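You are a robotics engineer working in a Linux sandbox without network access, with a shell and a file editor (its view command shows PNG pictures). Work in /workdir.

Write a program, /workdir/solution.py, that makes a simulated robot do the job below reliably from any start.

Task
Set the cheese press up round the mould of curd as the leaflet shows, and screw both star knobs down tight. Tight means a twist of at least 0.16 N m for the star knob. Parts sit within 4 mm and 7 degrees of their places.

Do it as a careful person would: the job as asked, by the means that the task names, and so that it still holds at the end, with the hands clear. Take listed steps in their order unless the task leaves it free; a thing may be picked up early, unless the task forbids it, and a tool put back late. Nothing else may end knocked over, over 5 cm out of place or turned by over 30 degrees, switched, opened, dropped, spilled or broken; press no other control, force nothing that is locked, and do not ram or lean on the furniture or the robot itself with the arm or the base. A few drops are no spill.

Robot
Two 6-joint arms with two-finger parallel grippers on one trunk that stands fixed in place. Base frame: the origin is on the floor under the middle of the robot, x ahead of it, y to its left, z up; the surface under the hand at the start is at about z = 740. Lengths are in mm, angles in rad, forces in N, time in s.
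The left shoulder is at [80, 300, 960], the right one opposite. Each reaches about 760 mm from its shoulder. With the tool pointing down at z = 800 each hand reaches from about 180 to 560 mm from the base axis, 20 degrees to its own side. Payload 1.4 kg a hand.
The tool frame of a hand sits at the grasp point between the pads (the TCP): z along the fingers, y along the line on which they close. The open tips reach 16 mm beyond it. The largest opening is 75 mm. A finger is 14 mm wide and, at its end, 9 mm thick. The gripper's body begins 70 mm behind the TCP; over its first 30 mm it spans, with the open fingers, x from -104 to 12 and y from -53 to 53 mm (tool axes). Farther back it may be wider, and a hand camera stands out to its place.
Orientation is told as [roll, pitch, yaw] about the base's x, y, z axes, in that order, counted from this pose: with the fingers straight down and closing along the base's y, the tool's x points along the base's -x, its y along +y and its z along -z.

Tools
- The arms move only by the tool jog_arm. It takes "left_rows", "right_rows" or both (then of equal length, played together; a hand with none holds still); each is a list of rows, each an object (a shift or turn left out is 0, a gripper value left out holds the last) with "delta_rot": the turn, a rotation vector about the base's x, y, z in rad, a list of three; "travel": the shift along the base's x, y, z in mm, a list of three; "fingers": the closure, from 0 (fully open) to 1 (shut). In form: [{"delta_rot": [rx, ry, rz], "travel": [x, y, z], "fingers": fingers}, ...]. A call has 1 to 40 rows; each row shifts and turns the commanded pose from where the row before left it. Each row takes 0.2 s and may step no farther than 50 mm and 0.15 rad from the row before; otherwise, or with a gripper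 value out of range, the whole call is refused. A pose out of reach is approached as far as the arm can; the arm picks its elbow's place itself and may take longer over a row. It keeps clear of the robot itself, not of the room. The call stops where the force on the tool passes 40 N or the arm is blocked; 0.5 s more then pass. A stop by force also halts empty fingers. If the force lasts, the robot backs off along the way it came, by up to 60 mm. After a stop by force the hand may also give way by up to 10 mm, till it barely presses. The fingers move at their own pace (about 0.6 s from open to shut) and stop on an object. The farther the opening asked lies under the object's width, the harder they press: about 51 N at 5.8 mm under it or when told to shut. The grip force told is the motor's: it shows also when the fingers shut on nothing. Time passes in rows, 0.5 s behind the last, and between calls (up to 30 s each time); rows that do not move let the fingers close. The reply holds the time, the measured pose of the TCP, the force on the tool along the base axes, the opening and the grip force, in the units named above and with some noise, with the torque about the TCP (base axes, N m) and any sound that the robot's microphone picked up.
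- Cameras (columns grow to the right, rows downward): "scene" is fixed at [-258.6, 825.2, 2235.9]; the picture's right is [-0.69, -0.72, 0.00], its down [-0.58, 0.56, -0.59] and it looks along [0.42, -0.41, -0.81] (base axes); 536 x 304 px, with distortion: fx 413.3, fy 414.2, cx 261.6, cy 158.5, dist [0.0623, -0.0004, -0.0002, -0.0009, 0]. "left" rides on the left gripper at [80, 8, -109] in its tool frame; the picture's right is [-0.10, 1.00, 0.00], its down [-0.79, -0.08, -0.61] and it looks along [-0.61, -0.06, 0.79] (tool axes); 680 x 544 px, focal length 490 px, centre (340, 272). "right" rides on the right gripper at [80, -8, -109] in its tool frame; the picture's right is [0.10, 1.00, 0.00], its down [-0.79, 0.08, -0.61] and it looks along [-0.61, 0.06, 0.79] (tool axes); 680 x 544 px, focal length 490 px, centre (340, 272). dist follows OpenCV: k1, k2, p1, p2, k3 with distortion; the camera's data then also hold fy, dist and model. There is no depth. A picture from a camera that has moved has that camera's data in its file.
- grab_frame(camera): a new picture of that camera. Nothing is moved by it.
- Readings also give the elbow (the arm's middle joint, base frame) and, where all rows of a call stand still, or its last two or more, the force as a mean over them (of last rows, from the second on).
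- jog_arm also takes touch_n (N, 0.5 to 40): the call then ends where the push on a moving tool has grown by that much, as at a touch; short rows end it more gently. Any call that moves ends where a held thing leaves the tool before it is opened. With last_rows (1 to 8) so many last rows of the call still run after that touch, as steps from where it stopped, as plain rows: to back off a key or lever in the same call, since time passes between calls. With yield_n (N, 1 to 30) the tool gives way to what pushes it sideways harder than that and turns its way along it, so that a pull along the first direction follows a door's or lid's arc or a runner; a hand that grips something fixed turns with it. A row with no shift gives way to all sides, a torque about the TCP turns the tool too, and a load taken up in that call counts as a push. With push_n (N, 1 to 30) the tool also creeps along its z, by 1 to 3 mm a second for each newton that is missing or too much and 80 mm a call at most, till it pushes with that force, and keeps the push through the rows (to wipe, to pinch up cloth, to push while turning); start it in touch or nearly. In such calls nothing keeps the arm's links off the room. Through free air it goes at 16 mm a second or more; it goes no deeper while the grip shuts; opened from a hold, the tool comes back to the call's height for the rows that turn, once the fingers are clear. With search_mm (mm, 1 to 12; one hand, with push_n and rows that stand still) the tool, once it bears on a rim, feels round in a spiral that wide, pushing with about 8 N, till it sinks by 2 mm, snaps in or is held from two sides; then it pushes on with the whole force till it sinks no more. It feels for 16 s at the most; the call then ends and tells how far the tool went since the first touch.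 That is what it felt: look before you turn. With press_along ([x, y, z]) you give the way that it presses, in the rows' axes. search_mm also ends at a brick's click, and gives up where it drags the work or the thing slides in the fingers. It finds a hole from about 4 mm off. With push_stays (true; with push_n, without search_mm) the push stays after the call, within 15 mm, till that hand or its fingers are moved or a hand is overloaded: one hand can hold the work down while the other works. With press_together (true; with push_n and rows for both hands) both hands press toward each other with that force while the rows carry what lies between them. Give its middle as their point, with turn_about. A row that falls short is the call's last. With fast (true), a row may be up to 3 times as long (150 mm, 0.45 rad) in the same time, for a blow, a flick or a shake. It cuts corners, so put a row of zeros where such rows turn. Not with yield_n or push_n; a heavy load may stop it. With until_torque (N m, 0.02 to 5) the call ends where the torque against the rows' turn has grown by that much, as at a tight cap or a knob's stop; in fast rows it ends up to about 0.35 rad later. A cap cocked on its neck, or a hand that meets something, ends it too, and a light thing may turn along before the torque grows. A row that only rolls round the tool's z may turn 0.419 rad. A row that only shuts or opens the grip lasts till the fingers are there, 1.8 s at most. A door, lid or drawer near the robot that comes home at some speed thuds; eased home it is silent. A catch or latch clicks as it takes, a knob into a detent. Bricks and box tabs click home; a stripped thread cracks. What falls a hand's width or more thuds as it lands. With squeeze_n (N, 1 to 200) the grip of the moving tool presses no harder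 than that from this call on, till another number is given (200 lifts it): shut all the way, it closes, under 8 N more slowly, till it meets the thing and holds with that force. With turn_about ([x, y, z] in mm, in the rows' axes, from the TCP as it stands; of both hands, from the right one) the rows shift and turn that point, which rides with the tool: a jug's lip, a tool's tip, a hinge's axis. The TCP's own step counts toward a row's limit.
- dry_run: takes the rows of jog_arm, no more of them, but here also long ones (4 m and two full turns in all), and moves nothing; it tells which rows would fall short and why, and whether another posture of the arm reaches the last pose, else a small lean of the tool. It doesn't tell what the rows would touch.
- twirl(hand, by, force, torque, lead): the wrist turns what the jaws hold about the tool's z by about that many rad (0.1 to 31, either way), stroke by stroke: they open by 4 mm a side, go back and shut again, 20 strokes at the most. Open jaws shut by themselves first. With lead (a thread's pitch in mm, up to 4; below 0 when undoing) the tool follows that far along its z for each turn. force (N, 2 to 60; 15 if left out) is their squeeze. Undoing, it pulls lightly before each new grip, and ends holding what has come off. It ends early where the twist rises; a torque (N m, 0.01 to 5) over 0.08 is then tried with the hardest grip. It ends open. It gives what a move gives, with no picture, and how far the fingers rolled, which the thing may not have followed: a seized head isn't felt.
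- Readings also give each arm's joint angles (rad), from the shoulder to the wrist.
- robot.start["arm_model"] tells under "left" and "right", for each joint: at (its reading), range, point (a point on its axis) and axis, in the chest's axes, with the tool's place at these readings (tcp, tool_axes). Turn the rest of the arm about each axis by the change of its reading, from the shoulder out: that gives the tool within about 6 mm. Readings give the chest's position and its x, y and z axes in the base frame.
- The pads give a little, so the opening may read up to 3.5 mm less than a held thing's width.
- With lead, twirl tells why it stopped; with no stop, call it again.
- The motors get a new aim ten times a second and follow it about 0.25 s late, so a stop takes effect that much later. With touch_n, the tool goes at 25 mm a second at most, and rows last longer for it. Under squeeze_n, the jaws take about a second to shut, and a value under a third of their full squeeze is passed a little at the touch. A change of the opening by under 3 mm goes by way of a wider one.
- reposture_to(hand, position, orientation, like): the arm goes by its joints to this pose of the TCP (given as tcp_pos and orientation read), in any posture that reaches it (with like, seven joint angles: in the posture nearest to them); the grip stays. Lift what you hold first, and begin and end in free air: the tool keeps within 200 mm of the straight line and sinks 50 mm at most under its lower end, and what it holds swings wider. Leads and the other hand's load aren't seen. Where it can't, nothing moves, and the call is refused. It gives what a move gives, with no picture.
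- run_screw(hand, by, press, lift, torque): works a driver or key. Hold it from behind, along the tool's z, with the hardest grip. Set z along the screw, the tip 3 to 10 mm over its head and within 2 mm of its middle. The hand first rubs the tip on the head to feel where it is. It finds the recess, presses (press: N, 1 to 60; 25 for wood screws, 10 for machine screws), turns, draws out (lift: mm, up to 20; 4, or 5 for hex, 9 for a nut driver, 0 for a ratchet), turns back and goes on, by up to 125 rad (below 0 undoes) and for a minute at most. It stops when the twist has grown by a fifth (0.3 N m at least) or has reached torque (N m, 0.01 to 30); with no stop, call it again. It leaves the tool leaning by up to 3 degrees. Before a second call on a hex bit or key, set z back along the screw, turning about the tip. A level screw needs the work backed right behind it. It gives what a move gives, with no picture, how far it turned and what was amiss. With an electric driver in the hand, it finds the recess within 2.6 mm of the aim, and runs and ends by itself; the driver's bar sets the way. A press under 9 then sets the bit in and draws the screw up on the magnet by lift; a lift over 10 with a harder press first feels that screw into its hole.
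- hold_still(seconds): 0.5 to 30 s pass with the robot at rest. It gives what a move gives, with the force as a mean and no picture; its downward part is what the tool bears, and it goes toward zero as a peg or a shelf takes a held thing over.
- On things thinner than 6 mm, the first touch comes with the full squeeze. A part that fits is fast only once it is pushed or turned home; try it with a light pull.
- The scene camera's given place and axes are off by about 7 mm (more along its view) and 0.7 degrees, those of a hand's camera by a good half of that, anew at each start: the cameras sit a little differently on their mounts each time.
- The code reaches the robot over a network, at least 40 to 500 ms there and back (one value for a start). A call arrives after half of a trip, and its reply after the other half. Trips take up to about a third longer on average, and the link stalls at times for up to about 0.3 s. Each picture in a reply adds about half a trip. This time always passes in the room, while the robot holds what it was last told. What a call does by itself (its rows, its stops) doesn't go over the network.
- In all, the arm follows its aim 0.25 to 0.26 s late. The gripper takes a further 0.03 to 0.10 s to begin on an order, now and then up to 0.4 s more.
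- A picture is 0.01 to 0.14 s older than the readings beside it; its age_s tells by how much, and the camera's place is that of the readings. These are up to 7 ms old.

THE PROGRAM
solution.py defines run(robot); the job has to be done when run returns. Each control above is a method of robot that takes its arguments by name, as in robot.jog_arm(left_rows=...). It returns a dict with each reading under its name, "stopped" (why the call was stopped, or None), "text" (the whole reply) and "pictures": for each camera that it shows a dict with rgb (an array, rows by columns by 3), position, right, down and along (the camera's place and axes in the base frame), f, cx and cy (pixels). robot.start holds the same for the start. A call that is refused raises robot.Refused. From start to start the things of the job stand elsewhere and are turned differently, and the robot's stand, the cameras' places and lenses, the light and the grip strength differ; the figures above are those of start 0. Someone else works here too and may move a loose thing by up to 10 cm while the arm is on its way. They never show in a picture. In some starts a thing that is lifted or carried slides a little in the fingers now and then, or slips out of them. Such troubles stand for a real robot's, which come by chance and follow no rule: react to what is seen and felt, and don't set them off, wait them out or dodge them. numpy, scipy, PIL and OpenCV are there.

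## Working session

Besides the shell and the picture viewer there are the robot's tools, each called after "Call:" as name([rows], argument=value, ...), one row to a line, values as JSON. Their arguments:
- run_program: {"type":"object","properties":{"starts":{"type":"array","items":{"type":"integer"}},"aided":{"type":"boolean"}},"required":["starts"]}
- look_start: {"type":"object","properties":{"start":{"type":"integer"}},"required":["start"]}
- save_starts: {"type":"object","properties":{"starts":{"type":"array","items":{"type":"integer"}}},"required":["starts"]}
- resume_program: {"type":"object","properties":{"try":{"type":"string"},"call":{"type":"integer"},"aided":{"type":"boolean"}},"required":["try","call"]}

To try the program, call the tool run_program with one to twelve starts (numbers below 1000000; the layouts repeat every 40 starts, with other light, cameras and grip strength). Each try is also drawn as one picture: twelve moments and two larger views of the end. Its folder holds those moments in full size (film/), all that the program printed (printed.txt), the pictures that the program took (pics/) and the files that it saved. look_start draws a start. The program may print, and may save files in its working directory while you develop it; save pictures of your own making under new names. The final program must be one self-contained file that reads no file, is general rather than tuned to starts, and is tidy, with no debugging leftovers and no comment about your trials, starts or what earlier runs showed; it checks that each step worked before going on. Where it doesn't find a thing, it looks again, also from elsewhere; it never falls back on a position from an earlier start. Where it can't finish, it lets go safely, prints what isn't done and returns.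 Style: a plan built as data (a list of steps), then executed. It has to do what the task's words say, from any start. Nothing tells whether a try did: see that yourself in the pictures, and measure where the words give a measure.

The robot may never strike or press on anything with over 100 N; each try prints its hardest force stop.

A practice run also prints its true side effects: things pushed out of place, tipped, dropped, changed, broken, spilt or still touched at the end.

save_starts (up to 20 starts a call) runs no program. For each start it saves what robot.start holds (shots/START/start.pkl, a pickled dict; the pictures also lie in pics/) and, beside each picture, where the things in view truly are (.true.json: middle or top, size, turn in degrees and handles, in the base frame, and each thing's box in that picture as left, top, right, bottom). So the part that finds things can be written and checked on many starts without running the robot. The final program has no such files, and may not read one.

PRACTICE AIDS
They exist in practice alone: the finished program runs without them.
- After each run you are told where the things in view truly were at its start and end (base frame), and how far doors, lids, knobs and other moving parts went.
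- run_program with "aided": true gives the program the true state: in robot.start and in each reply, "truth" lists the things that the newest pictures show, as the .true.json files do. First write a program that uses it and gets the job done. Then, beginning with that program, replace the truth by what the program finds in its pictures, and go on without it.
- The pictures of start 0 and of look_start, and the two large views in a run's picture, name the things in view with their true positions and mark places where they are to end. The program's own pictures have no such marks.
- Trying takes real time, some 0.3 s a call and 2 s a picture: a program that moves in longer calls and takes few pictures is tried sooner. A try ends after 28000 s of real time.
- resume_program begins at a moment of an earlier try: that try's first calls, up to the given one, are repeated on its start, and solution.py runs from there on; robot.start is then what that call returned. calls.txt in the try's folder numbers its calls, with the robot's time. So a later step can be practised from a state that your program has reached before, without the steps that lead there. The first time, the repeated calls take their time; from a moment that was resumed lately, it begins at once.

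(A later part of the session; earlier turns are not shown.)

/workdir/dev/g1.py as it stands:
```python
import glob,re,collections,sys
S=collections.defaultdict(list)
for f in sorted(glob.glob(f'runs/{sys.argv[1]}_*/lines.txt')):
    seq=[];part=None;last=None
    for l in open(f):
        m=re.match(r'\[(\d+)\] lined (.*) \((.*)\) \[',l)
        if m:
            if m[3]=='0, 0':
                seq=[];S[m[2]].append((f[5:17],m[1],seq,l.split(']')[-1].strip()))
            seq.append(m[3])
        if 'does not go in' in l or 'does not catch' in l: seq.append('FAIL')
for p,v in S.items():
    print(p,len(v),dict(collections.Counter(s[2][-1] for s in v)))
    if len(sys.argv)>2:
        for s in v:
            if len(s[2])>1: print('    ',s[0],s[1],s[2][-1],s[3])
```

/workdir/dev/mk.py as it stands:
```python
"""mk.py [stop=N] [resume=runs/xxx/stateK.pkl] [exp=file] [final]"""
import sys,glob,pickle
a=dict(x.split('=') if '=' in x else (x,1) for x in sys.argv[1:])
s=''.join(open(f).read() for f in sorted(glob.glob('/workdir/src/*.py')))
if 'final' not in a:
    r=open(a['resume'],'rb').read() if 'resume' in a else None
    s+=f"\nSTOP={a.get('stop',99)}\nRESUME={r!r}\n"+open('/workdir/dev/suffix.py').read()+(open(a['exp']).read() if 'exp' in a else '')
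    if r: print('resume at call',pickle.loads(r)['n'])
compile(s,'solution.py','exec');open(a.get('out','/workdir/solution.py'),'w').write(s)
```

Call:
run_program(starts=[198,207,209,214,215,219,222,224,228,231,235,237])

```text
start 198: the program ran to its end; ended at 1136 s after 512 calls; force stops 0; side effects: none; picture: runs/030_start198/film.png
truly, at the start (base frame, mm): whey tray middle [446.0, 227.0, 751.0], turned -168.0 degrees; curd mould middle [683.0, 185.0, 779.0], turned 48.0 degrees; press follower middle [504.0, 358.0, 763.0], turned 2.0 degrees; pusher block middle [410.0, 100.0, 761.0], turned 180.0 degrees; pressure bar middle [460.0, -53.0, 749.0], turned 90.0 degrees; press spring middle [436.0, -309.0, 756.0], turned 156.0 degrees; press spring middle [557.0, -172.0, 756.0], turned -61.0 degrees; brass collar middle [381.0, -305.0, 748.0], turned -31.0 degrees; star knob middle [489.0, -232.0, 754.0], turned 154.0 degrees; star knob middle [556.0, -334.0, 754.0], turned 63.0 degrees; cream spout middle [427.0, -570.0, 757.0], turned 100.0 degrees; linen tray middle [388.0, 652.0, 758.0], turned -90.0 degrees; press leaflet middle [734.0, -133.0, 873.0], turned -91.0 degrees; skim milk spout middle [263.0, -625.0, 757.0], turned 82.0 degrees; tap plug middle [493.0, -705.0, 799.0], turned 90.0 degrees; tap block middle [493.0, -705.0, 754.0], turned 90.0 degrees
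truly, at the end (base frame, mm): whey tray middle [553.0, -6.0, 773.0], turned 148.0 degrees; curd mould middle [555.0, -6.0, 806.0], turned 17.0 degrees; pusher block middle [553.0, -6.0, 852.0], turned 180.0 degrees; pressure bar middle [552.0, -4.0, 882.0], turned -90.0 degrees; press spring middle [552.0, -94.0, 907.0], turned -180.0 degrees; brass collar middle [554.0, 83.0, 931.0], turned -82.0 degrees; press spring middle [554.0, 83.0, 907.0], turned -40.0 degrees; brass collar middle [553.0, -93.0, 931.0], turned -14.0 degrees; star knob middle [553.0, 83.0, 954.0], turned -16.0 degrees; star knob middle [553.0, -93.0, 954.0], turned -84.0 degrees; cream spout middle [427.0, -570.0, 757.0], turned 100.0 degrees; linen tray middle [388.0, 652.0, 758.0], turned -90.0 degrees; skim milk spout middle [263.0, -625.0, 757.0], turned 82.0 degrees; tap plug middle [493.0, -705.0, 799.0], turned 90.0 degrees; tap block middle [493.0, -705.0, 754.0], turned 90.0 degrees
calls 512 cpu 205 troubles 0

start 207: the program ran to its end; ended at 1018 s after 506 calls; force stops 0; side effects: none; picture: runs/030_start207/film.png
truly, at the start (base frame, mm): whey tray middle [443.0, 111.0, 751.0], turned 113.0 degrees; curd mould middle [618.0, 105.0, 779.0], turned 16.0 degrees; press follower middle [504.0, 285.0, 763.0], turned 126.0 degrees; pusher block middle [390.0, 250.0, 761.0], turned 63.0 degrees; pressure bar middle [364.0, -162.0, 749.0], turned -80.0 degrees; press spring middle [504.0, -288.0, 756.0], turned 1.0 degrees; brass collar middle [520.0, -346.0, 748.0], turned -34.0 degrees; press spring middle [452.0, -352.0, 756.0], turned -24.0 degrees; brass collar middle [442.0, -302.0, 748.0], turned -124.0 degrees; star knob middle [453.0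, -445.0, 754.0], turned 37.0 degrees; star knob middle [367.0, -351.0, 754.0], turned 39.0 degrees; linen tray middle [338.0, 552.0, 758.0], turned -90.0 degrees; press leaflet middle [694.0, -255.0, 873.0], turned -90.0 degrees; cream spout middle [377.0, -670.0, 757.0], turned 100.0 degrees
truly, at the end (base frame, mm): whey tray middle [503.0, -105.0, 773.0], turned 125.0 degrees; curd mould middle [504.0, -106.0, 806.0], turned -13.0 degrees; press follower middle [504.0, -105.0, 842.0], turned 96.0 degrees; pusher block middle [504.0, -104.0, 852.0], turned 22.0 degrees; pressure bar middle [503.0, -104.0, 882.0], turned -90.0 degrees; press spring middle [502.0, -17.0, 907.0], turned 34.0 degrees; brass collar middle [503.0, -193.0, 931.0], turned -14.0 degrees; press spring middle [503.0, -194.0, 907.0], turned 21.0 degrees; brass collar middle [503.0, -17.0, 931.0], turned -94.0 degrees; star knob middle [503.0, -193.0, 954.0], turned -110.0 degrees; star knob middle [503.0, -17.0, 954.0], turned -148.0 degrees; linen tray middle [338.0, 552.0, 758.0], turned -90.0 degrees; cream spout middle [377.0, -670.0, 757.0], turned 100.0 degrees; press leaflet middle [694.0, -255.0, 873.0], turned -90.0 degrees
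calls 506 cpu 205 troubles 0

start 209: the program ran to its end; ended at 974 s after 476 calls; force stops 0; side effects: none; picture: runs/030_start209/film.png
truly, at the start (base frame, mm): whey tray middle [400.0, 103.0, 751.0], turned 86.0 degrees; curd mould middle [603.0, 41.0, 779.0], turned 91.0 degrees; press follower middle [527.0, 151.0, 763.0], turned -90.0 degrees; pusher block middle [529.0, 249.0, 761.0], turned -6.0 degrees; pressure bar middle [364.0, -105.0, 749.0], turned -93.0 degrees; press spring middle [342.0, -458.0, 756.0], turned 83.0 degrees; brass collar middle [482.0, -277.0, 748.0], turned -18.0 degrees; press spring middle [334.0, -329.0, 756.0], turned 125.0 degrees; brass collar middle [369.0, -388.0, 748.0], turned 104.0 degrees; star knob middle [461.0, -372.0, 754.0], turned -168.0 degrees; star knob middle [461.0, -464.0, 754.0], turned 32.0 degrees; linen tray middle [338.0, 552.0, 758.0], turned -90.0 degrees; press leaflet middle [697.0, -277.0, 873.0], turned -90.0 degrees; cream spout middle [377.0, -670.0, 757.0], turned 100.0 degrees
truly, at the end (base frame, mm): whey tray middle [505.0, -105.0, 773.0], turned 95.0 degrees; curd mould middle [505.0, -104.0, 806.0], turned 106.0 degrees; press follower middle [506.0, -105.0, 842.0], turned -105.0 degrees; pusher block middle [506.0, -106.0, 852.0], turned -26.0 degrees; pressure bar middle [504.0, -105.0, 882.0], turned -90.0 degrees; press spring middle [502.0, -194.0, 907.0], turned 122.0 degrees; brass collar middle [504.0, -18.0, 931.0], turned 15.0 degrees; press spring middle [502.0, -18.0, 907.0], turned -150.0 degrees; brass collar middle [504.0, -193.0, 931.0], turned 134.0 degrees; star knob middle [503.0, -17.0, 954.0], turned 45.0 degrees; star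 knob middle [503.0, -193.0, 954.0], turned -110.0 degrees; linen tray middle [338.0, 552.0, 758.0], turned -90.0 degrees; cream spout middle [377.0, -670.0, 757.0], turned 100.0 degrees; press leaflet middle [697.0, -277.0, 873.0], turned -90.0 degrees
calls 476 cpu 189 troubles 0

start 214: the program ran to its end; ended at 1027 s after 499 calls; force stops 0; side effects: none; picture: runs/030_start214/film.png
truly, at the start (base frame, mm): whey tray middle [349.0, 113.0, 751.0], turned -35.0 degrees; curd mould middle [629.0, 234.0, 779.0], turned 99.0 degrees; press follower middle [384.0, 292.0, 763.0], turned -69.0 degrees; pusher block middle [579.0, 68.0, 761.0], turned -54.0 degrees; pressure bar middle [309.0, -99.0, 749.0], turned -90.0 degrees; press spring middle [310.0, -408.0, 756.0], turned 14.0 degrees; brass collar middle [352.0, -298.0, 748.0], turned 82.0 degrees; press spring middle [372.0, -97.0, 756.0], turned -90.0 degrees; brass collar middle [294.0, -337.0, 748.0], turned -71.0 degrees; star knob middle [403.0, -361.0, 754.0], turned -31.0 degrees; star knob middle [477.0, -228.0, 754.0], turned -27.0 degrees; press leaflet middle [644.0, -205.0, 873.0], turned -90.0 degrees; linen tray middle [288.0, 602.0, 758.0], turned -90.0 degrees; cream spout middle [327.0, -620.0, 757.0], turned 100.0 degrees
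truly, at the end (base frame, mm): whey tray middle [453.0, -57.0, 773.0], turned -23.0 degrees; curd mould middle [453.0, -57.0, 806.0], turned 62.0 degrees; pusher block middle [454.0, -56.0, 852.0], turned -53.0 degrees; pressure bar middle [453.0, -54.0, 882.0], turned -90.0 degrees; press spring middle [454.0, -143.0, 907.0], turned 74.0 degrees; brass collar middle [453.0, 34.0, 931.0], turned 112.0 degrees; press spring middle [453.0, 34.0, 907.0], turned -50.0 degrees; brass collar middle [454.0, -142.0, 931.0], turned 0.0 degrees; star knob middle [453.0, -143.0, 954.0], turned -166.0 degrees; star knob middle [453.0, 33.0, 954.0], turned 112.0 degrees; linen tray middle [288.0, 602.0, 758.0], turned -90.0 degrees; cream spout middle [327.0, -620.0, 757.0], turned 100.0 degrees; press leaflet middle [644.0, -205.0, 873.0], turned -90.0 degrees; tap plug middle [393.0, -755.0, 799.0], turned 90.0 degrees; skim milk spout middle [163.0, -675.0, 757.0], turned 82.0 degrees
calls 499 cpu 202 troubles 0

start 215: the program ran to its end; ended at 1027 s after 496 calls; force stops 0; side effects: none; picture: runs/030_start215/film.png
truly, at the start (base frame, mm): whey tray middle [371.0, 122.0, 751.0], turned -11.0 degrees; curd mould middle [523.0, 155.0, 779.0], turned -121.0 degrees; press follower middle [710.0, 99.0, 763.0], turned 18.0 degrees; pusher block middle [429.0, 268.0, 761.0], turned 79.0 degrees; pressure bar middle [392.0, -145.0, 749.0], turned 80.0 degrees; press spring middle [524.0, -466.0, 756.0], turned -137.0 degrees; brass collar middle [316.0, -99.0, 748.0], turned 62.0 degrees; press spring middle [542.0, -281.0, 756.0], turned 173.0 degrees; brass collar middle [376.0, -478.0, 748.0], turned 72.0 degrees; star knob middle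 [430.0, -391.0, 754.0], turned -135.0 degrees; star knob middle [400.0, -302.0, 754.0], turned 105.0 degrees; linen tray middle [338.0, 552.0, 758.0], turned -90.0 degrees; press leaflet middle [694.0, -255.0, 873.0], turned -90.0 degrees; cream spout middle [377.0, -670.0, 757.0], turned 100.0 degrees
truly, at the end (base frame, mm): whey tray middle [503.0, -105.0, 773.0], turned 18.0 degrees; curd mould middle [504.0, -104.0, 806.0], turned -143.0 degrees; press follower middle [505.0, -104.0, 842.0], turned -2.0 degrees; pusher block middle [505.0, -103.0, 852.0], turned 50.0 degrees; pressure bar middle [503.0, -104.0, 882.0], turned -90.0 degrees; press spring middle [502.0, -194.0, 907.0], turned -105.0 degrees; brass collar middle [503.0, -17.0, 931.0], turned 83.0 degrees; press spring middle [503.0, -19.0, 907.0], turned -152.0 degrees; brass collar middle [503.0, -193.0, 931.0], turned 124.0 degrees; star knob middle [503.0, -193.0, 954.0], turned 76.0 degrees; star knob middle [503.0, -17.0, 954.0], turned -39.0 degrees; linen tray middle [338.0, 552.0, 758.0], turned -90.0 degrees; cream spout middle [377.0, -670.0, 757.0], turned 100.0 degrees; press leaflet middle [694.0, -255.0, 873.0], turned -90.0 degrees
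While trying to fit the collar on the right rod: the collar slipped out of the right hand.
calls 496 cpu 200 troubles 1

start 219: the program ran to its end; ended at 1183 s after 489 calls; force stops 0; side effects: none; picture: runs/030_start219/film.png
truly, at the start (base frame, mm): whey tray middle [332.0, 256.0, 751.0], turned -108.0 degrees; curd mould middle [619.0, 217.0, 779.0], turned 96.0 degrees; press follower middle [557.0, 348.0, 763.0], turned 77.0 degrees; pusher block middle [384.0, 390.0, 761.0], turned 155.0 degrees; pressure bar middle [334.0, 48.0, 749.0], turned -91.0 degrees; press spring middle [324.0, -295.0, 756.0], turned 144.0 degrees; brass collar middle [280.0, 20.0, 748.0], turned -73.0 degrees; press spring middle [346.0, -182.0, 756.0], turned -96.0 degrees; brass collar middle [423.0, -151.0, 748.0], turned 4.0 degrees; star knob middle [387.0, -271.0, 754.0], turned -142.0 degrees; star knob middle [478.0, -287.0, 754.0], turned 91.0 degrees; cream spout middle [327.0, -520.0, 757.0], turned 100.0 degrees; press leaflet middle [636.0, -85.0, 873.0], turned -90.0 degrees; tap plug middle [393.0, -655.0, 799.0], turned 90.0 degrees; tap block middle [393.0, -655.0, 754.0], turned 90.0 degrees; separator leaflet middle [597.0, -630.0, 873.0], turned -90.0 degrees
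truly, at the end (base frame, mm): whey tray middle [452.0, 44.0, 773.0], turned -125.0 degrees; curd mould middle [453.0, 45.0, 806.0], turned 142.0 degrees; press follower middle [453.0, 44.0, 842.0], turned 47.0 degrees; pusher block middle [454.0, 44.0, 852.0], turned 115.0 degrees; pressure bar middle [452.0, 44.0, 882.0], turned -90.0 degrees; brass collar middle [453.0, 132.0, 931.0], turned -33.0 degrees; press spring middle [454.0, 132.0, 907.0], turned -62.0 degrees; star knob middle [453.0, 133.0, 954.0], turned 82.0 degrees; star knob middle [453.0, -43.0, 954.0], turned -38.0 degrees; cream spout middle [327.0, -520.0, 757.0], turned 100.0 degrees; skim milk spout middle [163.0, -575.0, 757.0], turned 82.0 degrees; separator leaflet middle [597.0, -630.0, 873.0], turned -90.0 degrees; linen tray middle [288.0, 702.0, 758.0], turned -90.0 degrees
While trying to fit the bar: the bar is not where it was.
While trying to fit the bar: the bar is not where it was.
calls 489 cpu 209 troubles 2

start 222: the program ran to its end; ended at 1003 s after 474 calls; force stops 0; side effects: none; picture: runs/030_start222/film.png
truly, at the start (base frame, mm): whey tray middle [428.0, 245.0, 751.0], turned -92.0 degrees; curd mould middle [623.0, 169.0, 779.0], turned -126.0 degrees; press follower middle [585.0, 347.0, 763.0], turned 171.0 degrees; pusher block middle [399.0, 363.0, 761.0], turned -20.0 degrees; pressure bar middle [374.0, -49.0, 749.0], turned -80.0 degrees; press spring middle [355.0, -241.0, 756.0], turned -75.0 degrees; brass collar middle [496.0, 147.0, 748.0], turned 158.0 degrees; press spring middle [443.0, -129.0, 756.0], turned -78.0 degrees; brass collar middle [429.0, -211.0, 748.0], turned -119.0 degrees; star knob middle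 [473.0, -318.0, 754.0], turned -22.0 degrees; star knob middle [369.0, -311.0, 754.0], turned 140.0 degrees; press leaflet middle [686.0, -168.0, 873.0], turned -93.0 degrees; cream spout middle [377.0, -570.0, 757.0], turned 100.0 degrees; linen tray middle [338.0, 652.0, 758.0], turned -90.0 degrees; tap plug middle [443.0, -705.0, 799.0], turned 90.0 degrees; skim milk spout middle [213.0, -625.0, 757.0], turned 82.0 degrees
truly, at the end (base frame, mm): whey tray middle [503.0, -6.0, 773.0], turned -112.0 degrees; curd mould middle [504.0, -7.0, 806.0], turned -153.0 degrees; pressure bar middle [503.0, -6.0, 882.0], turned -90.0 degrees; press spring middle [502.0, -93.0, 907.0], turned -64.0 degrees; brass collar middle [503.0, 82.0, 931.0], turned -143.0 degrees; press spring middle [502.0, 82.0, 907.0], turned -111.0 degrees; brass collar middle [503.0, -94.0, 931.0], turned -109.0 degrees; star knob middle [503.0, -93.0, 954.0], turned -167.0 degrees; star knob middle [503.0, 83.0, 954.0], turned 45.0 degrees; cream spout middle [377.0, -570.0, 757.0], turned 100.0 degrees; linen tray middle [338.0, 652.0, 758.0], turned -90.0 degrees; skim milk spout middle [213.0, -625.0, 757.0], turned 82.0 degrees; tap block middle [443.0, -705.0, 754.0], turned 90.0 degrees; press leaflet middle [686.0, -168.0, 873.0], turned -93.0 degrees
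While trying to fit the whey tray: the whey tray is not where it was.
While trying to fit the collar on the left rod: the collar is not where it was.
calls 474 cpu 203 troubles 2

start 224: the program ran to its end; ended at 1136 s after 508 calls; force stops 0; side effects: none; picture: runs/030_start224/film.png
truly, at the start (base frame, mm): whey tray middle [325.0, 176.0, 751.0], turned 22.0 degrees; curd mould middle [562.0, 150.0, 779.0], turned -133.0 degrees; press follower middle [489.0, 274.0, 763.0], turned -81.0 degrees; pusher block middle [346.0, 326.0, 761.0], turned 118.0 degrees; pressure bar middle [321.0, -44.0, 749.0], turned -107.0 degrees; press spring middle [320.0, -317.0, 756.0], turned 177.0 degrees; brass collar middle [356.0, -391.0, 748.0], turned -78.0 degrees; press spring middle [474.0, -276.0, 756.0], turned 127.0 degrees; brass collar middle [377.0, -263.0, 748.0], turned -141.0 degrees; star knob middle [471.0, -207.0, 754.0], turned 85.0 degrees; star knob middle [423.0, -351.0, 754.0], turned 50.0 degrees; press leaflet middle [635.0, -206.0, 873.0], turned -93.0 degrees; linen tray middle [288.0, 602.0, 758.0], turned -90.0 degrees; cream spout middle [327.0, -620.0, 757.0], turned 100.0 degrees
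truly, at the end (base frame, mm): whey tray middle [453.0, -55.0, 773.0], turned 16.0 degrees; curd mould middle [453.0, -55.0, 806.0], turned -177.0 degrees; press follower middle [454.0, -56.0, 842.0], turned -111.0 degrees; pusher block middle [454.0, -56.0, 852.0], turned 78.0 degrees; pressure bar middle [454.0, -55.0, 882.0], turned -90.0 degrees; press spring middle [452.0, -144.0, 907.0], turned 162.0 degrees; brass collar middle [453.0, -144.0, 931.0], turned -38.0 degrees; press spring middle [452.0, 32.0, 907.0], turned 162.0 degrees; brass collar middle [453.0, 32.0, 931.0], turned -111.0 degrees; star knob middle [453.0, 33.0, 954.0], turned -151.0 degrees; star knob middle [453.0, -143.0, 954.0], turned -95.0 degrees; linen tray middle [288.0, 602.0, 758.0], turned -90.0 degrees; cream spout middle [327.0, -620.0, 757.0], turned 100.0 degrees; press leaflet middle [635.0, -206.0, 873.0], turned -93.0 degrees; tap plug middle [393.0, -755.0, 799.0], turned 90.0 degrees; skim milk spout middle [163.0, -675.0, 757.0], turned 82.0 degrees
calls 508 cpu 210 troubles 0

start 228: the program ran to its end; ended at 992 s after 471 calls; force stops 0; side effects: none; picture: runs/030_start228/film.png
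truly, at the start (base frame, mm): whey tray middle [380.0, 213.0, 751.0], turned 116.0 degrees; curd mould middle [603.0, 147.0, 779.0], turned 175.0 degrees; press follower middle [612.0, 304.0, 763.0], turned 106.0 degrees; pusher block middle [408.0, 385.0, 761.0], turned 41.0 degrees; pressure bar middle [339.0, -18.0, 749.0], turned -87.0 degrees; press spring middle [405.0, -190.0, 756.0], turned -149.0 degrees; brass collar middle [316.0, -176.0, 748.0], turned -176.0 degrees; press spring middle [298.0, -240.0, 756.0], turned -15.0 degrees; brass collar middle [294.0, -375.0, 748.0], turned -114.0 degrees; star knob middle [435.0, -329.0, 754.0], turned 92.0 degrees; star knob middle [493.0, -224.0, 754.0], turned -102.0 degrees; press leaflet middle [644.0, -155.0, 873.0], turned -90.0 degrees; cream spout middle [327.0, -570.0, 757.0], turned 100.0 degrees; linen tray middle [288.0, 652.0, 758.0], turned -90.0 degrees; tap block middle [393.0, -705.0, 754.0], turned 90.0 degrees; separator leaflet middle [597.0, -680.0, 873.0], turned -90.0 degrees
truly, at the end (base frame, mm): whey tray middle [453.0, -7.0, 773.0], turned 108.0 degrees; curd mould middle [453.0, -6.0, 806.0], turned 148.0 degrees; press follower middle [454.0, -6.0, 842.0], turned 76.0 degrees; pusher block middle [455.0, -6.0, 852.0], turned -39.0 degrees; pressure bar middle [454.0, -5.0, 882.0], turned -90.0 degrees; press spring middle [453.0, 83.0, 907.0], turned -118.0 degrees; brass collar middle [453.0, 82.0, 931.0], turned -145.0 degrees; press spring middle [454.0, -93.0, 907.0], turned 10.0 degrees; brass collar middle [454.0, -93.0, 931.0], turned -34.0 degrees; star knob middle [453.0, -93.0, 954.0], turned -46.0 degrees; star knob middle [453.0, 83.0, 954.0], turned 106.0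 degrees; cream spout middle [327.0, -570.0, 757.0], turned 100.0 degrees; linen tray middle [288.0, 652.0, 758.0], turned -90.0 degrees; tap plug middle [393.0, -705.0, 799.0], turned 90.0 degrees; skim milk spout middle [163.0, -625.0, 757.0], turned 82.0 degrees; tap block middle [393.0, -705.0, 754.0], turned 90.0 degrees
calls 471 cpu 195 troubles 0

start 231: the program ran to its end; ended at 1093 s after 526 calls; force stops 0; side effects: none; picture: runs/030_start231/film.png
truly, at the start (base frame, mm): whey tray middle [465.0, 231.0, 751.0], turned -178.0 degrees; curd mould middle [731.0, 163.0, 779.0], turned -62.0 degrees; press follower middle [701.0, 325.0, 763.0], turned 56.0 degrees; pusher block middle [519.0, 358.0, 761.0], turned -54.0 degrees; pressure bar middle [434.0, 42.0, 749.0], turned -83.0 degrees; press spring middle [475.0, -382.0, 756.0], turned -83.0 degrees; brass collar middle [483.0, -322.0, 748.0], turned 167.0 degrees; press spring middle [403.0, -198.0, 756.0], turned 88.0 degrees; brass collar middle [489.0, -238.0, 748.0], turned -102.0 degrees; star knob middle [409.0, -302.0, 754.0], turned -98.0 degrees; cream spout middle [427.0, -570.0, 757.0], turned 100.0 degrees; press leaflet middle [730.0, -160.0, 873.0], turned -94.0 degrees; linen tray middle [388.0, 652.0, 758.0], turned -90.0 degrees; skim milk spout middle [263.0, -625.0, 757.0], turned 82.0 degrees; tap plug middle [493.0, -705.0, 799.0], turned 90.0 degrees; tap block middle [493.0, -705.0, 754.0], turned 90.0 degrees
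truly, at the end (base frame, mm): whey tray middle [553.0, -6.0, 773.0], turned 138.0 degrees; curd mould middle [554.0, -6.0, 806.0], turned -39.0 degrees; pressure bar middle [553.0, -5.0, 882.0], turned -90.0 degrees; press spring middle [552.0, -93.0, 907.0], turned -47.0 degrees; brass collar middle [554.0, -93.0, 931.0], turned -174.0 degrees; press spring middle [552.0, 83.0, 907.0], turned 117.0 degrees; brass collar middle [553.0, 82.0, 931.0], turned -72.0 degrees; star knob middle [553.0, 83.0, 954.0], turned 172.0 degrees; star knob middle [553.0, -93.0, 954.0], turned 98.0 degrees; cream spout middle [427.0, -570.0, 757.0], turned 100.0 degrees; skim milk spout middle [263.0, -625.0, 757.0], turned 82.0 degrees; linen tray middle [388.0, 652.0, 758.0], turned -90.0 degrees; tap plug middle [493.0, -705.0, 799.0], turned 90.0 degrees; tap block middle [493.0, -705.0, 754.0], turned 90.0 degrees
calls 526 cpu 236 troubles 0

start 235: the program ran to its end; ended at 1014 s after 478 calls; force stops 0; side effects: none; picture: runs/030_start235/film.png
truly, at the start (base frame, mm): whey tray middle [319.0, 275.0, 751.0], turned 70.0 degrees; curd mould middle [491.0, 191.0, 779.0], turned 96.0 degrees; press follower middle [607.0, 285.0, 763.0], turned -109.0 degrees; pusher block middle [610.0, 181.0, 761.0], turned -67.0 degrees; pressure bar middle [325.0, -18.0, 749.0], turned -96.0 degrees; press spring middle [258.0, 26.0, 756.0], turned -46.0 degrees; brass collar middle [425.0, -189.0, 748.0], turned -25.0 degrees; press spring middle [478.0, -241.0, 756.0], turned -93.0 degrees; brass collar middle [490.0, -176.0, 748.0], turned 23.0 degrees; star knob middle [402.0, -317.0, 754.0], turned -157.0 degrees; star knob middle [493.0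, -354.0, 754.0], turned -122.0 degrees; press leaflet middle [646.0, -148.0, 873.0], turned -90.0 degrees; cream spout middle [327.0, -570.0, 757.0], turned 100.0 degrees; linen tray middle [288.0, 652.0, 758.0], turned -90.0 degrees; separator leaflet middle [597.0, -680.0, 873.0], turned -90.0 degrees; skim milk spout middle [163.0, -625.0, 757.0], turned 82.0 degrees
truly, at the end (base frame, mm): pusher block middle [454.0, -6.0, 852.0], turned -87.0 degrees; pressure bar middle [454.0, -6.0, 882.0], turned -90.0 degrees; press spring middle [455.0, 83.0, 907.0], turned 0.0 degrees; brass collar middle [453.0, -93.0, 931.0], turned -15.0 degrees; press spring middle [452.0, -93.0, 907.0], turned -79.0 degrees; brass collar middle [453.0, 82.0, 931.0], turned 54.0 degrees; star knob middle [453.0, 83.0, 954.0], turned 62.0 degrees; star knob middle [453.0, -93.0, 954.0], turned 88.0 degrees; cream spout middle [327.0, -570.0, 757.0], turned 100.0 degrees; linen tray middle [288.0, 652.0, 758.0], turned -90.0 degrees; tap plug middle [393.0, -705.0, 799.0], turned 90.0 degrees; skim milk spout middle [163.0, -625.0, 757.0], turned 82.0 degrees; tap block middle [393.0, -705.0, 754.0], turned 90.0 degrees; separator leaflet middle [597.0, -680.0, 873.0], turned -90.0 degrees; press leaflet middle [646.0, -148.0, 873.0], turned -90.0 degrees
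calls 478 cpu 198 troubles 0

start 237: the program ran to its end; ended at 1098 s after 545 calls; force stops 0; side effects: none; picture: runs/030_start237/film.png
truly, at the start (base frame, mm): whey tray middle [516.0, 106.0, 751.0], turned 22.0 degrees; curd mould middle [672.0, 65.0, 779.0], turned 69.0 degrees; press follower middle [493.0, 244.0, 763.0], turned 89.0 degrees; pusher block middle [361.0, 230.0, 761.0], turned 22.0 degrees; pressure bar middle [384.0, -104.0, 749.0], turned -90.0 degrees; press spring middle [424.0, -281.0, 756.0], turned 88.0 degrees; brass collar middle [346.0, -369.0, 748.0], turned 176.0 degrees; press spring middle [470.0, -247.0, 756.0], turned -176.0 degrees; brass collar middle [426.0, -365.0, 748.0], turned 165.0 degrees; star knob middle [512.0, -339.0, 754.0], turned -108.0 degrees; star knob middle [427.0, -455.0, 754.0], turned -155.0 degrees; linen tray middle [338.0, 552.0, 758.0], turned -90.0 degrees; press leaflet middle [693.0, -258.0, 873.0], turned -88.0 degrees; cream spout middle [377.0, -670.0, 757.0], turned 100.0 degrees
truly, at the end (base frame, mm): whey tray middle [503.0, -105.0, 773.0], turned 15.0 degrees; curd mould middle [504.0, -106.0, 806.0], turned 54.0 degrees; press follower middle [505.0, -105.0, 842.0], turned 77.0 degrees; pusher block middle [506.0, -105.0, 852.0], turned -20.0 degrees; pressure bar middle [503.0, -104.0, 882.0], turned -90.0 degrees; press spring middle [502.0, -193.0, 907.0], turned 102.0 degrees; brass collar middle [504.0, -193.0, 931.0], turned -155.0 degrees; press spring middle [503.0, -16.0, 907.0], turned 147.0 degrees; brass collar middle [504.0, -17.0, 931.0], turned -155.0 degrees; star knob middle [503.0, -17.0, 954.0], turned 91.0 degrees; star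 knob middle [503.0, -193.0, 954.0], turned 68.0 degrees; linen tray middle [338.0, 552.0, 758.0], turned -90.0 degrees; cream spout middle [377.0, -670.0, 757.0], turned 100.0 degrees; press leaflet middle [693.0, -258.0, 873.0], turned -88.0 degrees
While trying to fit the pusher block: the pusher block has slid in the fingers.
While trying to fit the collar on the left rod: the collar slipped out of the right hand.
calls 545 cpu 211 troubles 3
```

```bash
cd /workdir; python dev/g1.py 030 v; for s in 215 237 219; do echo == $s; grep -B7 -A6 TROUBLE runs/030_start$s/lines.txt | cut -c1-210; done
```

```text
whey tray 12 {'0, 0': 12}
mould 12 {'0, 0': 12}
follower 12 {'-2.5, 0': 1, '0, 0': 11}
     030_start198 118 -2.5, 0 tilt 53 head -30
pusher block 12 {'0, 0': 12}
bar 12 {'0, 0': 12}
spring 24 {'0, 0': 24}
collar 24 {'0, 0': 24}
star knob 24 {'0, 0': 21, '-2.5, 0': 3}
     030_start207 353 -2.5, 0 tilt 42 head 68
     030_start224 353 -2.5, 0 tilt 42 head 75
     030_start235 327 -2.5, 0 tilt 42 head 82
== 215
[302]   mv r 1 [ 357. -469.  805.] err [-2.1 -1.2 -3.4] [ 0.1  0.6 -0.4] F [1.5, -0.5, 0.0] w 75.0  
[303]   open r 53 -> 53.2 0.1 
[304]  match collar [ 379.1 -480.9  740. ] y0.0 l0.0 shift [0.8 0.3 0.3] sc 0.91 fill 0.89 n97
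[305]   mv r 2 [ 376. -479.  760.] err [ 1.  -0.2  0.7] [-0.1 -0.2 -0.2] F [0.0, 1.3, 0.1] w 53.2  
[306]  match collar [ 378.7 -479.8  740.4] y0.0 l0.0 shift [-0.4  1.1  0.4] sc 0.91 fill 0.91 n97
[307]   mv r 1 [ 375. -478.  760.] err [ 1.1 -1.   0.2] [-0.2 -0.2  0.2] F [1.1, -0.3, -0.4] w 53.2  
[308]   open r 0 -> 27.0 59.9 
[309] TROUBLE the collar slipped out of the right hand
[310]   mv r 1 [ 333. -447.  931.] err [-0.3 -0.  -3.4] [-0.   0.2 -0.1] F [0.4, -0.6, -0.7] w 0.0  
[311]   open r 75 -> 75.1 0.0 
[312]  scan 3s knob(433,-392)~3 +coll(372,-480)~3
[313]   mv r 1 [ 362. -467.  862.] err [-0.1  0.6  3.4] [-0.  -0.4  0.4] F [-0.2, 0.8, 0.8] w 75.1  
[314]  scan 1s knob(433,-392)~2 coll(371,-481)~2
[314] plan collar [ 371.3 -481.   739.6] y0.0 l0.0 right tilt 25 at (0, 0, 14) cost 1.1 yaw -30>20 direct 2s
== 237
[147]  match pusher block [362.4 228.  739.5] y-0.0 l0.0 shift [ 0.5  0.1 -0.6] sc 0.92 fill 0.94 n138
[148]   mv r 1 [360. 224. 779.] err [-0.9  1.2 -1. ] [0.1 0.2 0.2] F [-1.0, -2.2, -0.1] w 74.6  
[149]   mv r 1 [360. 224. 779.] err [-1.1 -1.  -2.7] [-0.5  0.2  0.1] F [-0.2, 0.1, -0.6] w 74.6  
[150]   open r 0 -> 50.9 49.5 
[151]   mv r 1 [359. 223. 803.] err [-2.1 -4.9 -9.3] [-0.9  0.6 -0.1] F [1.2, 0.3, -0.8] w 50.6  
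[152]   mv r 1 [359. 223. 803.] err [1.4 1.9 6.3] [ 0.1 -0.1  0. ] F [-0.4, -0.7, -0.4] w 50.6  
[153]  load shift [5.3 0.5 8.8] turn [-0.6 -1.1  0.4] sc 0.86 fill 0.94 n138 
[153] TROUBLE the pusher block has slid in the fingers
[154]   mv r 1 [359. 223. 803.] err [1.1 1.2 3.7] [ 0.7 -0.  -0. ] F [-1.0, -1.4, -0.3] w 50.6  
[155]  load shift [-0.   0.   0.1] turn [-0.  0.  0.] sc 0.86 fill 0.92 n138 
[156]   mv r 1 [359. 223. 800.] err [-0.5 -1.3 -0.2] [-0.4 -0.  -0. ] F [-1.6, -2.6, 0.1] w 50.6  
[157]   mv r 1 [359. 223. 793.] err [-0.1 -0.5  0.3] [-0.2 -0.1 -0. ] F [-0.8, -1.7, -0.1] w 50.6  
[158]   mv r 1 [359. 223. 786.] err [0.8 1.3 0.7] [ 0.3 -0.3  0.2] F [-0.2, -0.8, 0.5] w 50.6  
[158]  creep 3 steps [ 0.8  1.3 -0.3] then [ 0.8  1.3 -0.3]
--
[311]   mv r 1 [ 393. -358.  801.] err [ 0.2  0.6 -1.3] [0.  0.4 0. ] F [1.1, 0.6, -0.4] w 74.7  
[312]   open r 53 -> 52.4 0.0 
[313]  match collar [ 425.8 -365.1  742.2] y-0.0 l0.0 shift [-0.4 -0.9  1. ] sc 0.95 fill 0.89 n97
[314]   mv r 2 [ 421. -364.  761.] err [ 1.5 -0.6  0.1] [-0.  -0.3  0.3] F [-0.7, -0.3, -2.3] w 52.4  
[315]  match collar [ 425.6 -364.3  742.6] y-0.0 l0.0 shift [-0.3  0.7  0.4] sc 0.93 fill 0.90 n97
[316]   mv r 1 [ 421. -364.  762.] err [-0.3 -1.  -1. ] [ 0.3  0.5 -0.2] F [0.1, 0.6, -0.7] w 52.4  
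[317]   open r 0 -> 27.7 49.8 
[318] TROUBLE the collar slipped out of the right hand
[319]   mv r 1 [ 369. -347.  922.] err [  46.5  -14.5 -115. ] [ -4.7 -25.1  -0.2] F [-0.1, 0.0, 0.0] w 0.0 stopped in row 3 (right hand): the held thing left the tool; the commanded  
[319] TROUBLE the right hand was stopped: stopped in row 3 (right hand): the held thing left the tool; the commanded pose is now the measured one
[320]   mv r 1 [ 352. -344.  958.] err [-0.2  2.2  0.8] [-0.1 -0.1 -0.3] F [-5.0, 1.2, -2.2] w 0.0  
[321]   open r 75 -> 74.8 0.0 
[322]  scan 1s +coll(420,-370)~3
[323]   mv r 1 [ 406. -359.  853.] err [-2.8 -4.6 -0.4] [0.2 0.2 0.2] F [-4.2, 2.2, -1.2] w 74.8  
[324]  scan 1s knob(514,-341)~2 knob(426,-456)~2 coll(419,-371)~2
[324] plan collar [ 419.1 -370.6  740.7] y-0.0 l0.0 right tilt 35 at (0, 0, 14) cost 1.3 yaw -10>29 direct 2s
== 219
[170]   open l 75 -> 74.8 0.1 
[171]  scan 2s coll(424,-154)~4 coll(279,19)~3 bar(333,47)~4
[171] plan bar [333.   47.  740.3] y89.4 l0.1 right tilt 35 at (-85, 0, 14) cost 2.6 yaw 89>-270 direct 6s
[172]   mv l 1 [ 330.  390. 1010.] err [ 1.7  1.7 -1.2] [-0.   0.1 -0.1] F [-1.1, -1.1, -1.3] w 74.8  
[173]   mv r 1 [332. -72. 801.] err [ 2.  -1.8  3.1] [-0.  -0.1 -0.7] F [-0.4, -0.4, -0.5] w 14.7  
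[174]   open r 60 -> 60.0 0.1 
[175]  match bar [323.5  55.9 740.7] y89.6 l0.1 shift [-9.6  9.   0.4] sc 0.41 fill 0.65 n256 REJECTED
[175] TROUBLE the bar is not where it was
[176]   mv r 1 [ 330. -390. 1010.] err [ 0.   2.8 -1. ] [ 0.2 -0.2  0.3] F [-2.3, 1.2, -1.4] w 60.0  
[177]   mv l 1 [287.  81. 940.] err [ 0.9 -3.7 -0.1] [-0.3 -0.4  0.2] F [-1.5, 0.8, -0.7] w 74.8  
[178]  scan 1s coll(425,-154)~4 coll(279,19)~3 bar(323,48)~5
[178] plan bar [322.6  47.7 738.9] y89.5 l0.1 left tilt 42 at (-85, 0, 14) cost 2.4 yaw -91>-90 direct 2s
[179]   mv l 1 [324. 172. 795.] err [-2.   0.1  3. ] [ 0.3 -0.1  0.2] F [-0.9, -0.6, 0.9] w 74.8  
[180]   open l 60 -> 59.9 0.0 
[181]  match bar [324.   34.1 741.1] y89.4 l0.1 shift [  1.4 -13.5   2.2] sc 0.31 fill 0.50 n254 REJECTED
[181] TROUBLE the bar is not where it was
[182]   mv l 1 [277.  83. 938.] err [-0.1  2.4 -2.8] [-0.4  0.3 -0. ] F [-1.0, 1.3, -0.5] w 59.9  
[183]   open l 75 -> 74.8 0.0 
[184]  scan 3s coll(424,-155)~4 coll(278,19)~3 +bar(321,-9)~4 -bar
[185]   mv l 1 [280.  31. 939.] err [ 0.1 -2.4  1.2] [-0.2  0.   0.1] F [-0.4, 1.5, 0.0] w 74.8  
[186]  scan 2s coll(424,-154)~4 spri(344,-181)~4 coll(278,19)~3
[186] plan bar [321.4  -8.6 739.5] y89.3 l0.0 right tilt 35 at (-85, 0, 14) cost 2.1 yaw 89>-270 direct 2s
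```

View /workdir/runs/030_start219/film.png

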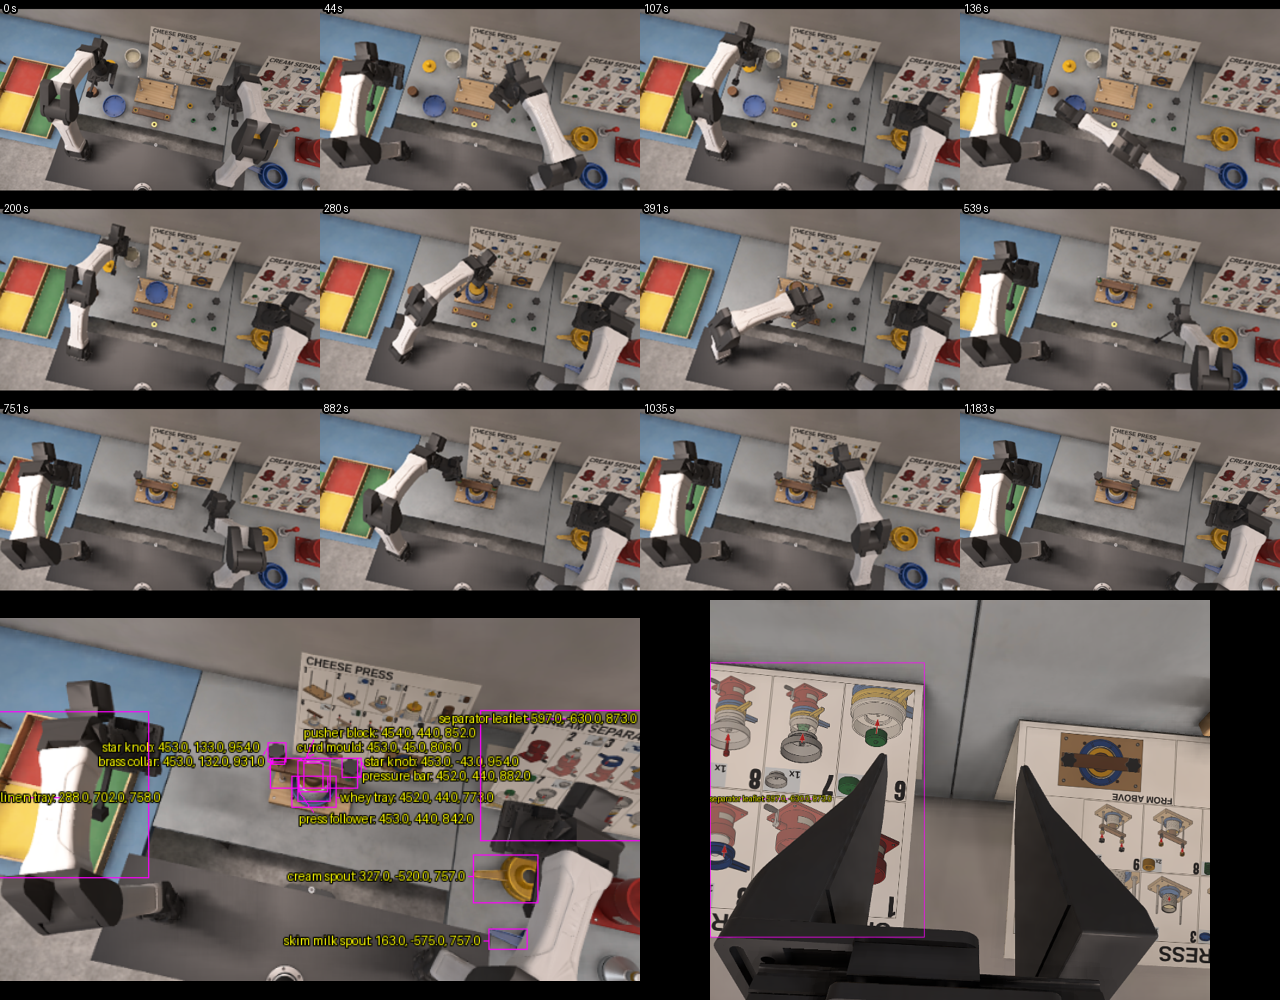

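```bash
cd /workdir && grep -h TEXT runs/030*/lines.txt | sed 's/^\[[0-9]*\]//' | cut -c1-120 | sort | uniq -c | sort -rn | head; for s in 207 224; do grep "sweep\|placed star" runs/030_start$s/lines.txt | tail -16 | cut -c1-170; done
```

```text
      1     TEXT left hand out of reach, approached as far as the arm can: row 1 (row 1: the arm can't take that pose from this 
[488] placed star knob was [  0.2 -87.4 205.1] y25.4 l0.0 seen [  0.6 -88.4 202.9] y26.1 l0.3 sc 0.81 fill 0.68 n89
[489]   sweep r turn 17 err [ 0.  -0.2 -0.1] yaw -44/-45 F [-2.1, -1.6, -0.4] T [0.02, 0.17, 0.02] w 40.8 
[490]   sweep r back 17 err [ 1.  -0.3  1.1] yaw 75/75 F [-0.7, -0.3, -0.4] T [0.0, 0.01, 0.01] w 55.9 
[491]   sweep r turn 17 err [0.3 0.1 0.7] yaw -45/-45 F [-1.6, -0.6, -0.5] T [0.13, -0.02, 0.05] w 40.7 
[492]   sweep r back 17 err [ 1.  -0.9  1.3] yaw 75/75 F [-7.2, 1.7, -1.5] T [-0.01, -0.05, -0.03] w 55.9 
[494]   sweep r turn 17 err [-0.1  0.5 -2. ] yaw -45/-45 F [-2.9, -1.4, -0.1] T [0.13, -0.08, 0.07] w 40.8 
[495]   sweep r back 17 err [-0.3 -0.6  0.1] yaw 75/75 F [-2.5, -0.1, -0.8] T [-0.01, 0.0, -0.05] w 55.4 
[496] placed star knob was [  0.6 -88.4 200.8] y26.1 l0.0 seen [  0.6 -88.4 201. ] y37.4 l0.5 sc 0.75 fill 0.74 n92
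[497]   sweep r turn 17 err [ 0.3  1.  -0.3] yaw -44/-45 F [-3.1, -3.2, 0.8] T [0.04, 0.03, 0.19] w 40.9 
[498]   sweep r back 17 err [ 0.9 -0.5  0.5] yaw 75/75 F [-2.3, 0.4, -0.3] T [-0.02, 0.02, -0.03] w 55.9 
[499]   sweep r turn 17 err [-0.6 -0.9  0.2] yaw 49/-45 F [1.7, -0.1, -0.3] T [0.06, 0.09, -0.04] w 40.4 stopped in row 9 (right hand): the torque grew by the amount aske
[500]   sweep r back 4 err [-0.9  0.8  0.5] yaw 75/75 F [-3.3, 0.7, -1.4] T [0.02, -0.02, -0.01] w 55.4 
[501] placed star knob was [  0.6 -88.4 200.3] y37.4 l0.0 seen [  0.5 -88.5 200.1] y68.9 l0.4 sc 0.82 fill 0.76 n90
[502]   sweep r turn 17 err [ 1.  -0.1  1.9] yaw 70/-45 F [2.2, -1.0, 2.3] T [0.1, -0.07, -0.13] w 39.6 stopped in row 4 (right hand): the torque grew by the amount asked
[503]   sweep r back 2 err [-1.9  1.   1.3] yaw 75/75 F [-2.4, 0.8, -0.3] T [0.0, -0.05, -0.01] w 55.7 
[504] placed star knob was [  0.5 -88.5 200.1] y68.9 l0.0 seen [  0.4 -89.  200.1] y70.2 l0.3 sc 0.81 fill 0.76 n89
[488] placed star knob was [ -0.4 -88.1 203.8] y45.6 l0.0 seen [ -0.4 -88.  203.9] y45.8 l0.3 sc 0.82 fill 0.69 n93
[489]   sweep r turn 17 err [ 0.6  0.3 -0.9] yaw -37/-38 F [-1.0, -1.2, 0.1] T [-0.22, 0.0, 0.07] w 40.4 
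[490]   sweep r back 17 err [-1.4 -0.3  0.1] yaw 82/82 F [-1.7, -0.2, -1.0] T [-0.02, -0.03, -0.02] w 56.5 
[491]   sweep r turn 17 err [0.7 0.4 0. ] yaw -37/-38 F [-2.2, -1.0, 0.0] T [-0.14, 0.08, 0.09] w 40.3 
[492]   sweep r back 17 err [-1.1 -0.4  0.7] yaw 83/82 F [-1.0, 1.0, 0.3] T [-0.04, 0.0, 0.02] w 56.3 
[493]   sweep r turn 17 err [0.7 0.6 0.7] yaw -37/-38 F [1.0, 1.1, 0.1] T [-0.02, 0.06, 0.03] w 40.3 
[494]   sweep r back 17 err [-0.9 -0.6  0.9] yaw 82/82 F [-0.6, 0.5, -0.4] T [-0.01, 0.03, 0.0] w 56.0 
[495] placed star knob was [ -0.4 -88.  201.8] y45.8 l0.0 seen [ -0.5 -88.2 201.8] y47.9 l0.3 sc 0.78 fill 0.76 n93
[496]   sweep r turn 17 err [ 0.6  1.3 -0.5] yaw -37/-38 F [-4.4, -3.0, -0.1] T [-0.12, -0.11, 0.12] w 40.1 
[497]   sweep r back 17 err [-0.5 -0.6  1.9] yaw 82/82 F [-1.4, 0.6, -0.6] T [-0.05, 0.0, -0.01] w 55.9 
[500]   sweep r turn 17 err [-0.2 -0.8 -1.8] yaw 58/-38 F [-1.0, -0.6, 0.0] T [0.03, 0.02, -0.11] w 40.4 stopped in row 9 (right hand): the torque grew by the amount aske
[501]   sweep r back 4 err [-1.7  0.1  1.6] yaw 83/82 F [-1.9, -0.2, -0.3] T [-0.02, 0.0, 0.0] w 56.2 
[502] placed star knob was [ -0.5 -88.2 201.1] y47.9 l0.0 seen [ -0.1 -87.8 201.1] y82.9 l0.2 sc 0.76 fill 0.72 n89
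[504]   sweep r turn 17 err [ 0.4 -1.2 -0.6] yaw 80/-38 F [5.9, -1.0, 2.6] T [-0.02, 0.4, 0.29] w 40.2 stopped in row 4 (right hand): the torque grew by the amount asked;
[505]   sweep r back 2 err [-1.4  0.3  1.8] yaw 82/82 F [-2.9, -0.4, -1.7] T [-0.06, -0.01, -0.06] w 55.9 
[506] placed star knob was [ -0.1 -87.8 201.1] y82.9 l0.0 seen [ -0.2 -88.4 201.1] y84.2 l0.4 sc 0.84 fill 0.74 n89
```

```bash
cd /workdir && python dev/mk.py final out=/tmp/final.py && awk 'length>120{print FILENAME": "FNR": "length}' src/*.py; python -m pyflakes /tmp/final.py 2>&1 | head; python - <<'E'
import ast,re,collections
s=open('/tmp/final.py').read();t=ast.parse(s)
names=collections.Counter(re.findall(r'[A-Za-z_]\w*',s))
for n in ast.walk(t):
    if isinstance(n,(ast.FunctionDef,ast.ClassDef)) and names[n.name]<2: print('unused',n.name)
    if isinstance(n,ast.Name) and isinstance(n.ctx,ast.Store) and names[n.id]<2: print('unused var',n.id,n.lineno)
    if isinstance(n,ast.Attribute) and isinstance(n.ctx,ast.Store) and names[n.attr]<2: print('unused attr',n.attr,n.lineno)
    if isinstance(n,ast.FunctionDef):
        used={m.id for m in ast.walk(n) if isinstance(m,ast.Name) and isinstance(m.ctx,ast.Load)}
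        for a in n.args.args:
            if a.arg not in used and a.arg!='self': print('unused arg',n.name,a.arg)
        for m in ast.walk(n):
            if isinstance(m,ast.Name) and isinstance(m.ctx,ast.Store) and m.id not in used and m.id!='_': print('unused local',n.name,m.id)
E
grep -n "#" /tmp/final.py | cut -c1-170
```

```text
src/c_parts.py: 69: 121
src/f_find.py: 64: 128
src/h_plan.py: 135: 122
src/i_hand.py: 58: 123
src/j_job.py: 102: 122
src/j_job.py: 171: 121
python3.13: No module named pyflakes
unused local snap_to_studs count
unused __matmul__
22:LEVEL = AHEAD + LEFT  # as a factor, it keeps the level part of a vector
31:# ---------------------------------------------------------------- geometry and kinematics
125:STRETCHED_LOW = JOINT_LOW - [0, 0, 0.17, 0, 0, 0]  # with the elbow as straight as the arm will make it
127:SAG = np.array([0, 1.0e-3, 1.2e-3, 5e-3, 15e-3, 0])  # rad per N m of gravity torque
175:    # The usual size and the spread of: the joints' offsets, the camera's shift and turn, the tool's error in the
176:    # home posture, the base's lean, and the tool's shift on the wrist
209:# ---------------------------------------------------------------- solids and their visible edges
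397:# ---------------------------------------------------------------- the gripper, the press and its parts
419:PALE_WOOD = ((28, 38), (0.26, 0.55), (0.45, 9))  # hue, saturation, brightness against the table's
446:    colour: tuple  # hue, saturation and brightness ranges
447:    patch: tuple  # half length, half width and height of the patch that has this colour
448:    period: float  # the turn after which it looks the same; 0 if it is round
449:    width: float  # between the pads
450:    grips: tuple  # where the pads' middle goes, for a tool that heads along the part's x
513:# ---------------------------------------------------------------- pictures
632:    score: float  # the share of the outline in sight that lies on edges
633:    samples: int  # how much of the outline is in sight
634:    stray: float = 0.0  # how unlikely the pose was beforehand
703:# ---------------------------------------------------------------- calibration on the press
818:# ---------------------------------------------------------------- finding parts
896:# ---------------------------------------------------------------- keeping clear of things
912:# The wrist's motors: outward, across and down from the knuckle
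937:# In the press's frame: the wall behind it, and what belongs to the neighbouring jobs on either side.
963:        self.lost = {}  # for each kind of part that was dropped, the spot on the table under which that happened
1048:# ---------------------------------------------------------------- choosing grips and ways
1050:PAD = np.array([-1.0, 0.0, 7.0])  # the middle of the pads' ends, in the tool's frame
1054:# Ever shallower pinches at the mould's rim, which reach ever farther: the pads' x and z, and the tilt in degrees
1137:    manner: tuple  # the side, the spot that is gripped, and the tool's tilt
1318:# ---------------------------------------------------------------- one arm
1320:TOUCH = 28  # a rise in the force that the joints' friction alone does not give
1331:        self.load = self.held = None  # the thing in the grip, and its pose in the tool's frame
1332:        self.grip = None  # the tool's pose on that thing, as it was planned
1453:# ---------------------------------------------------------------- the job
1463:    seat: float  # the height of its underside when it is home
1464:    entry: float  # the height from which on it is guided
1467:    play: tuple = (3.2, 5.5, 3.5 * DEG)  # how far it may be off sideways and in height, and lean
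1495:# Until the knobs hold it, the bar can rock on the block, and with it all that is on the rods.
1509:# Where the press is looked for, as long as nothing like it has been seen
1511:# Heading toward the robot's middle, tilt and roll (all in degrees), and distance
1514:# Points of the table in the press's frame, y toward the hand's own side
1516:# Where the tries at fitting a part are aimed: along and across the tool's heading
1518:RELEASE = 2.0  # parts are let go this far above their seats, as a hand that bears down pushes them off centre
1535:        self.tried = []  # the manners in which the part of the present step was carried
1544:    # ---- finding things
1628:    # ---- measuring at close range
1658:    # ---- handling things
1819:    # ---- screwing
1861:    # ---- the steps
```

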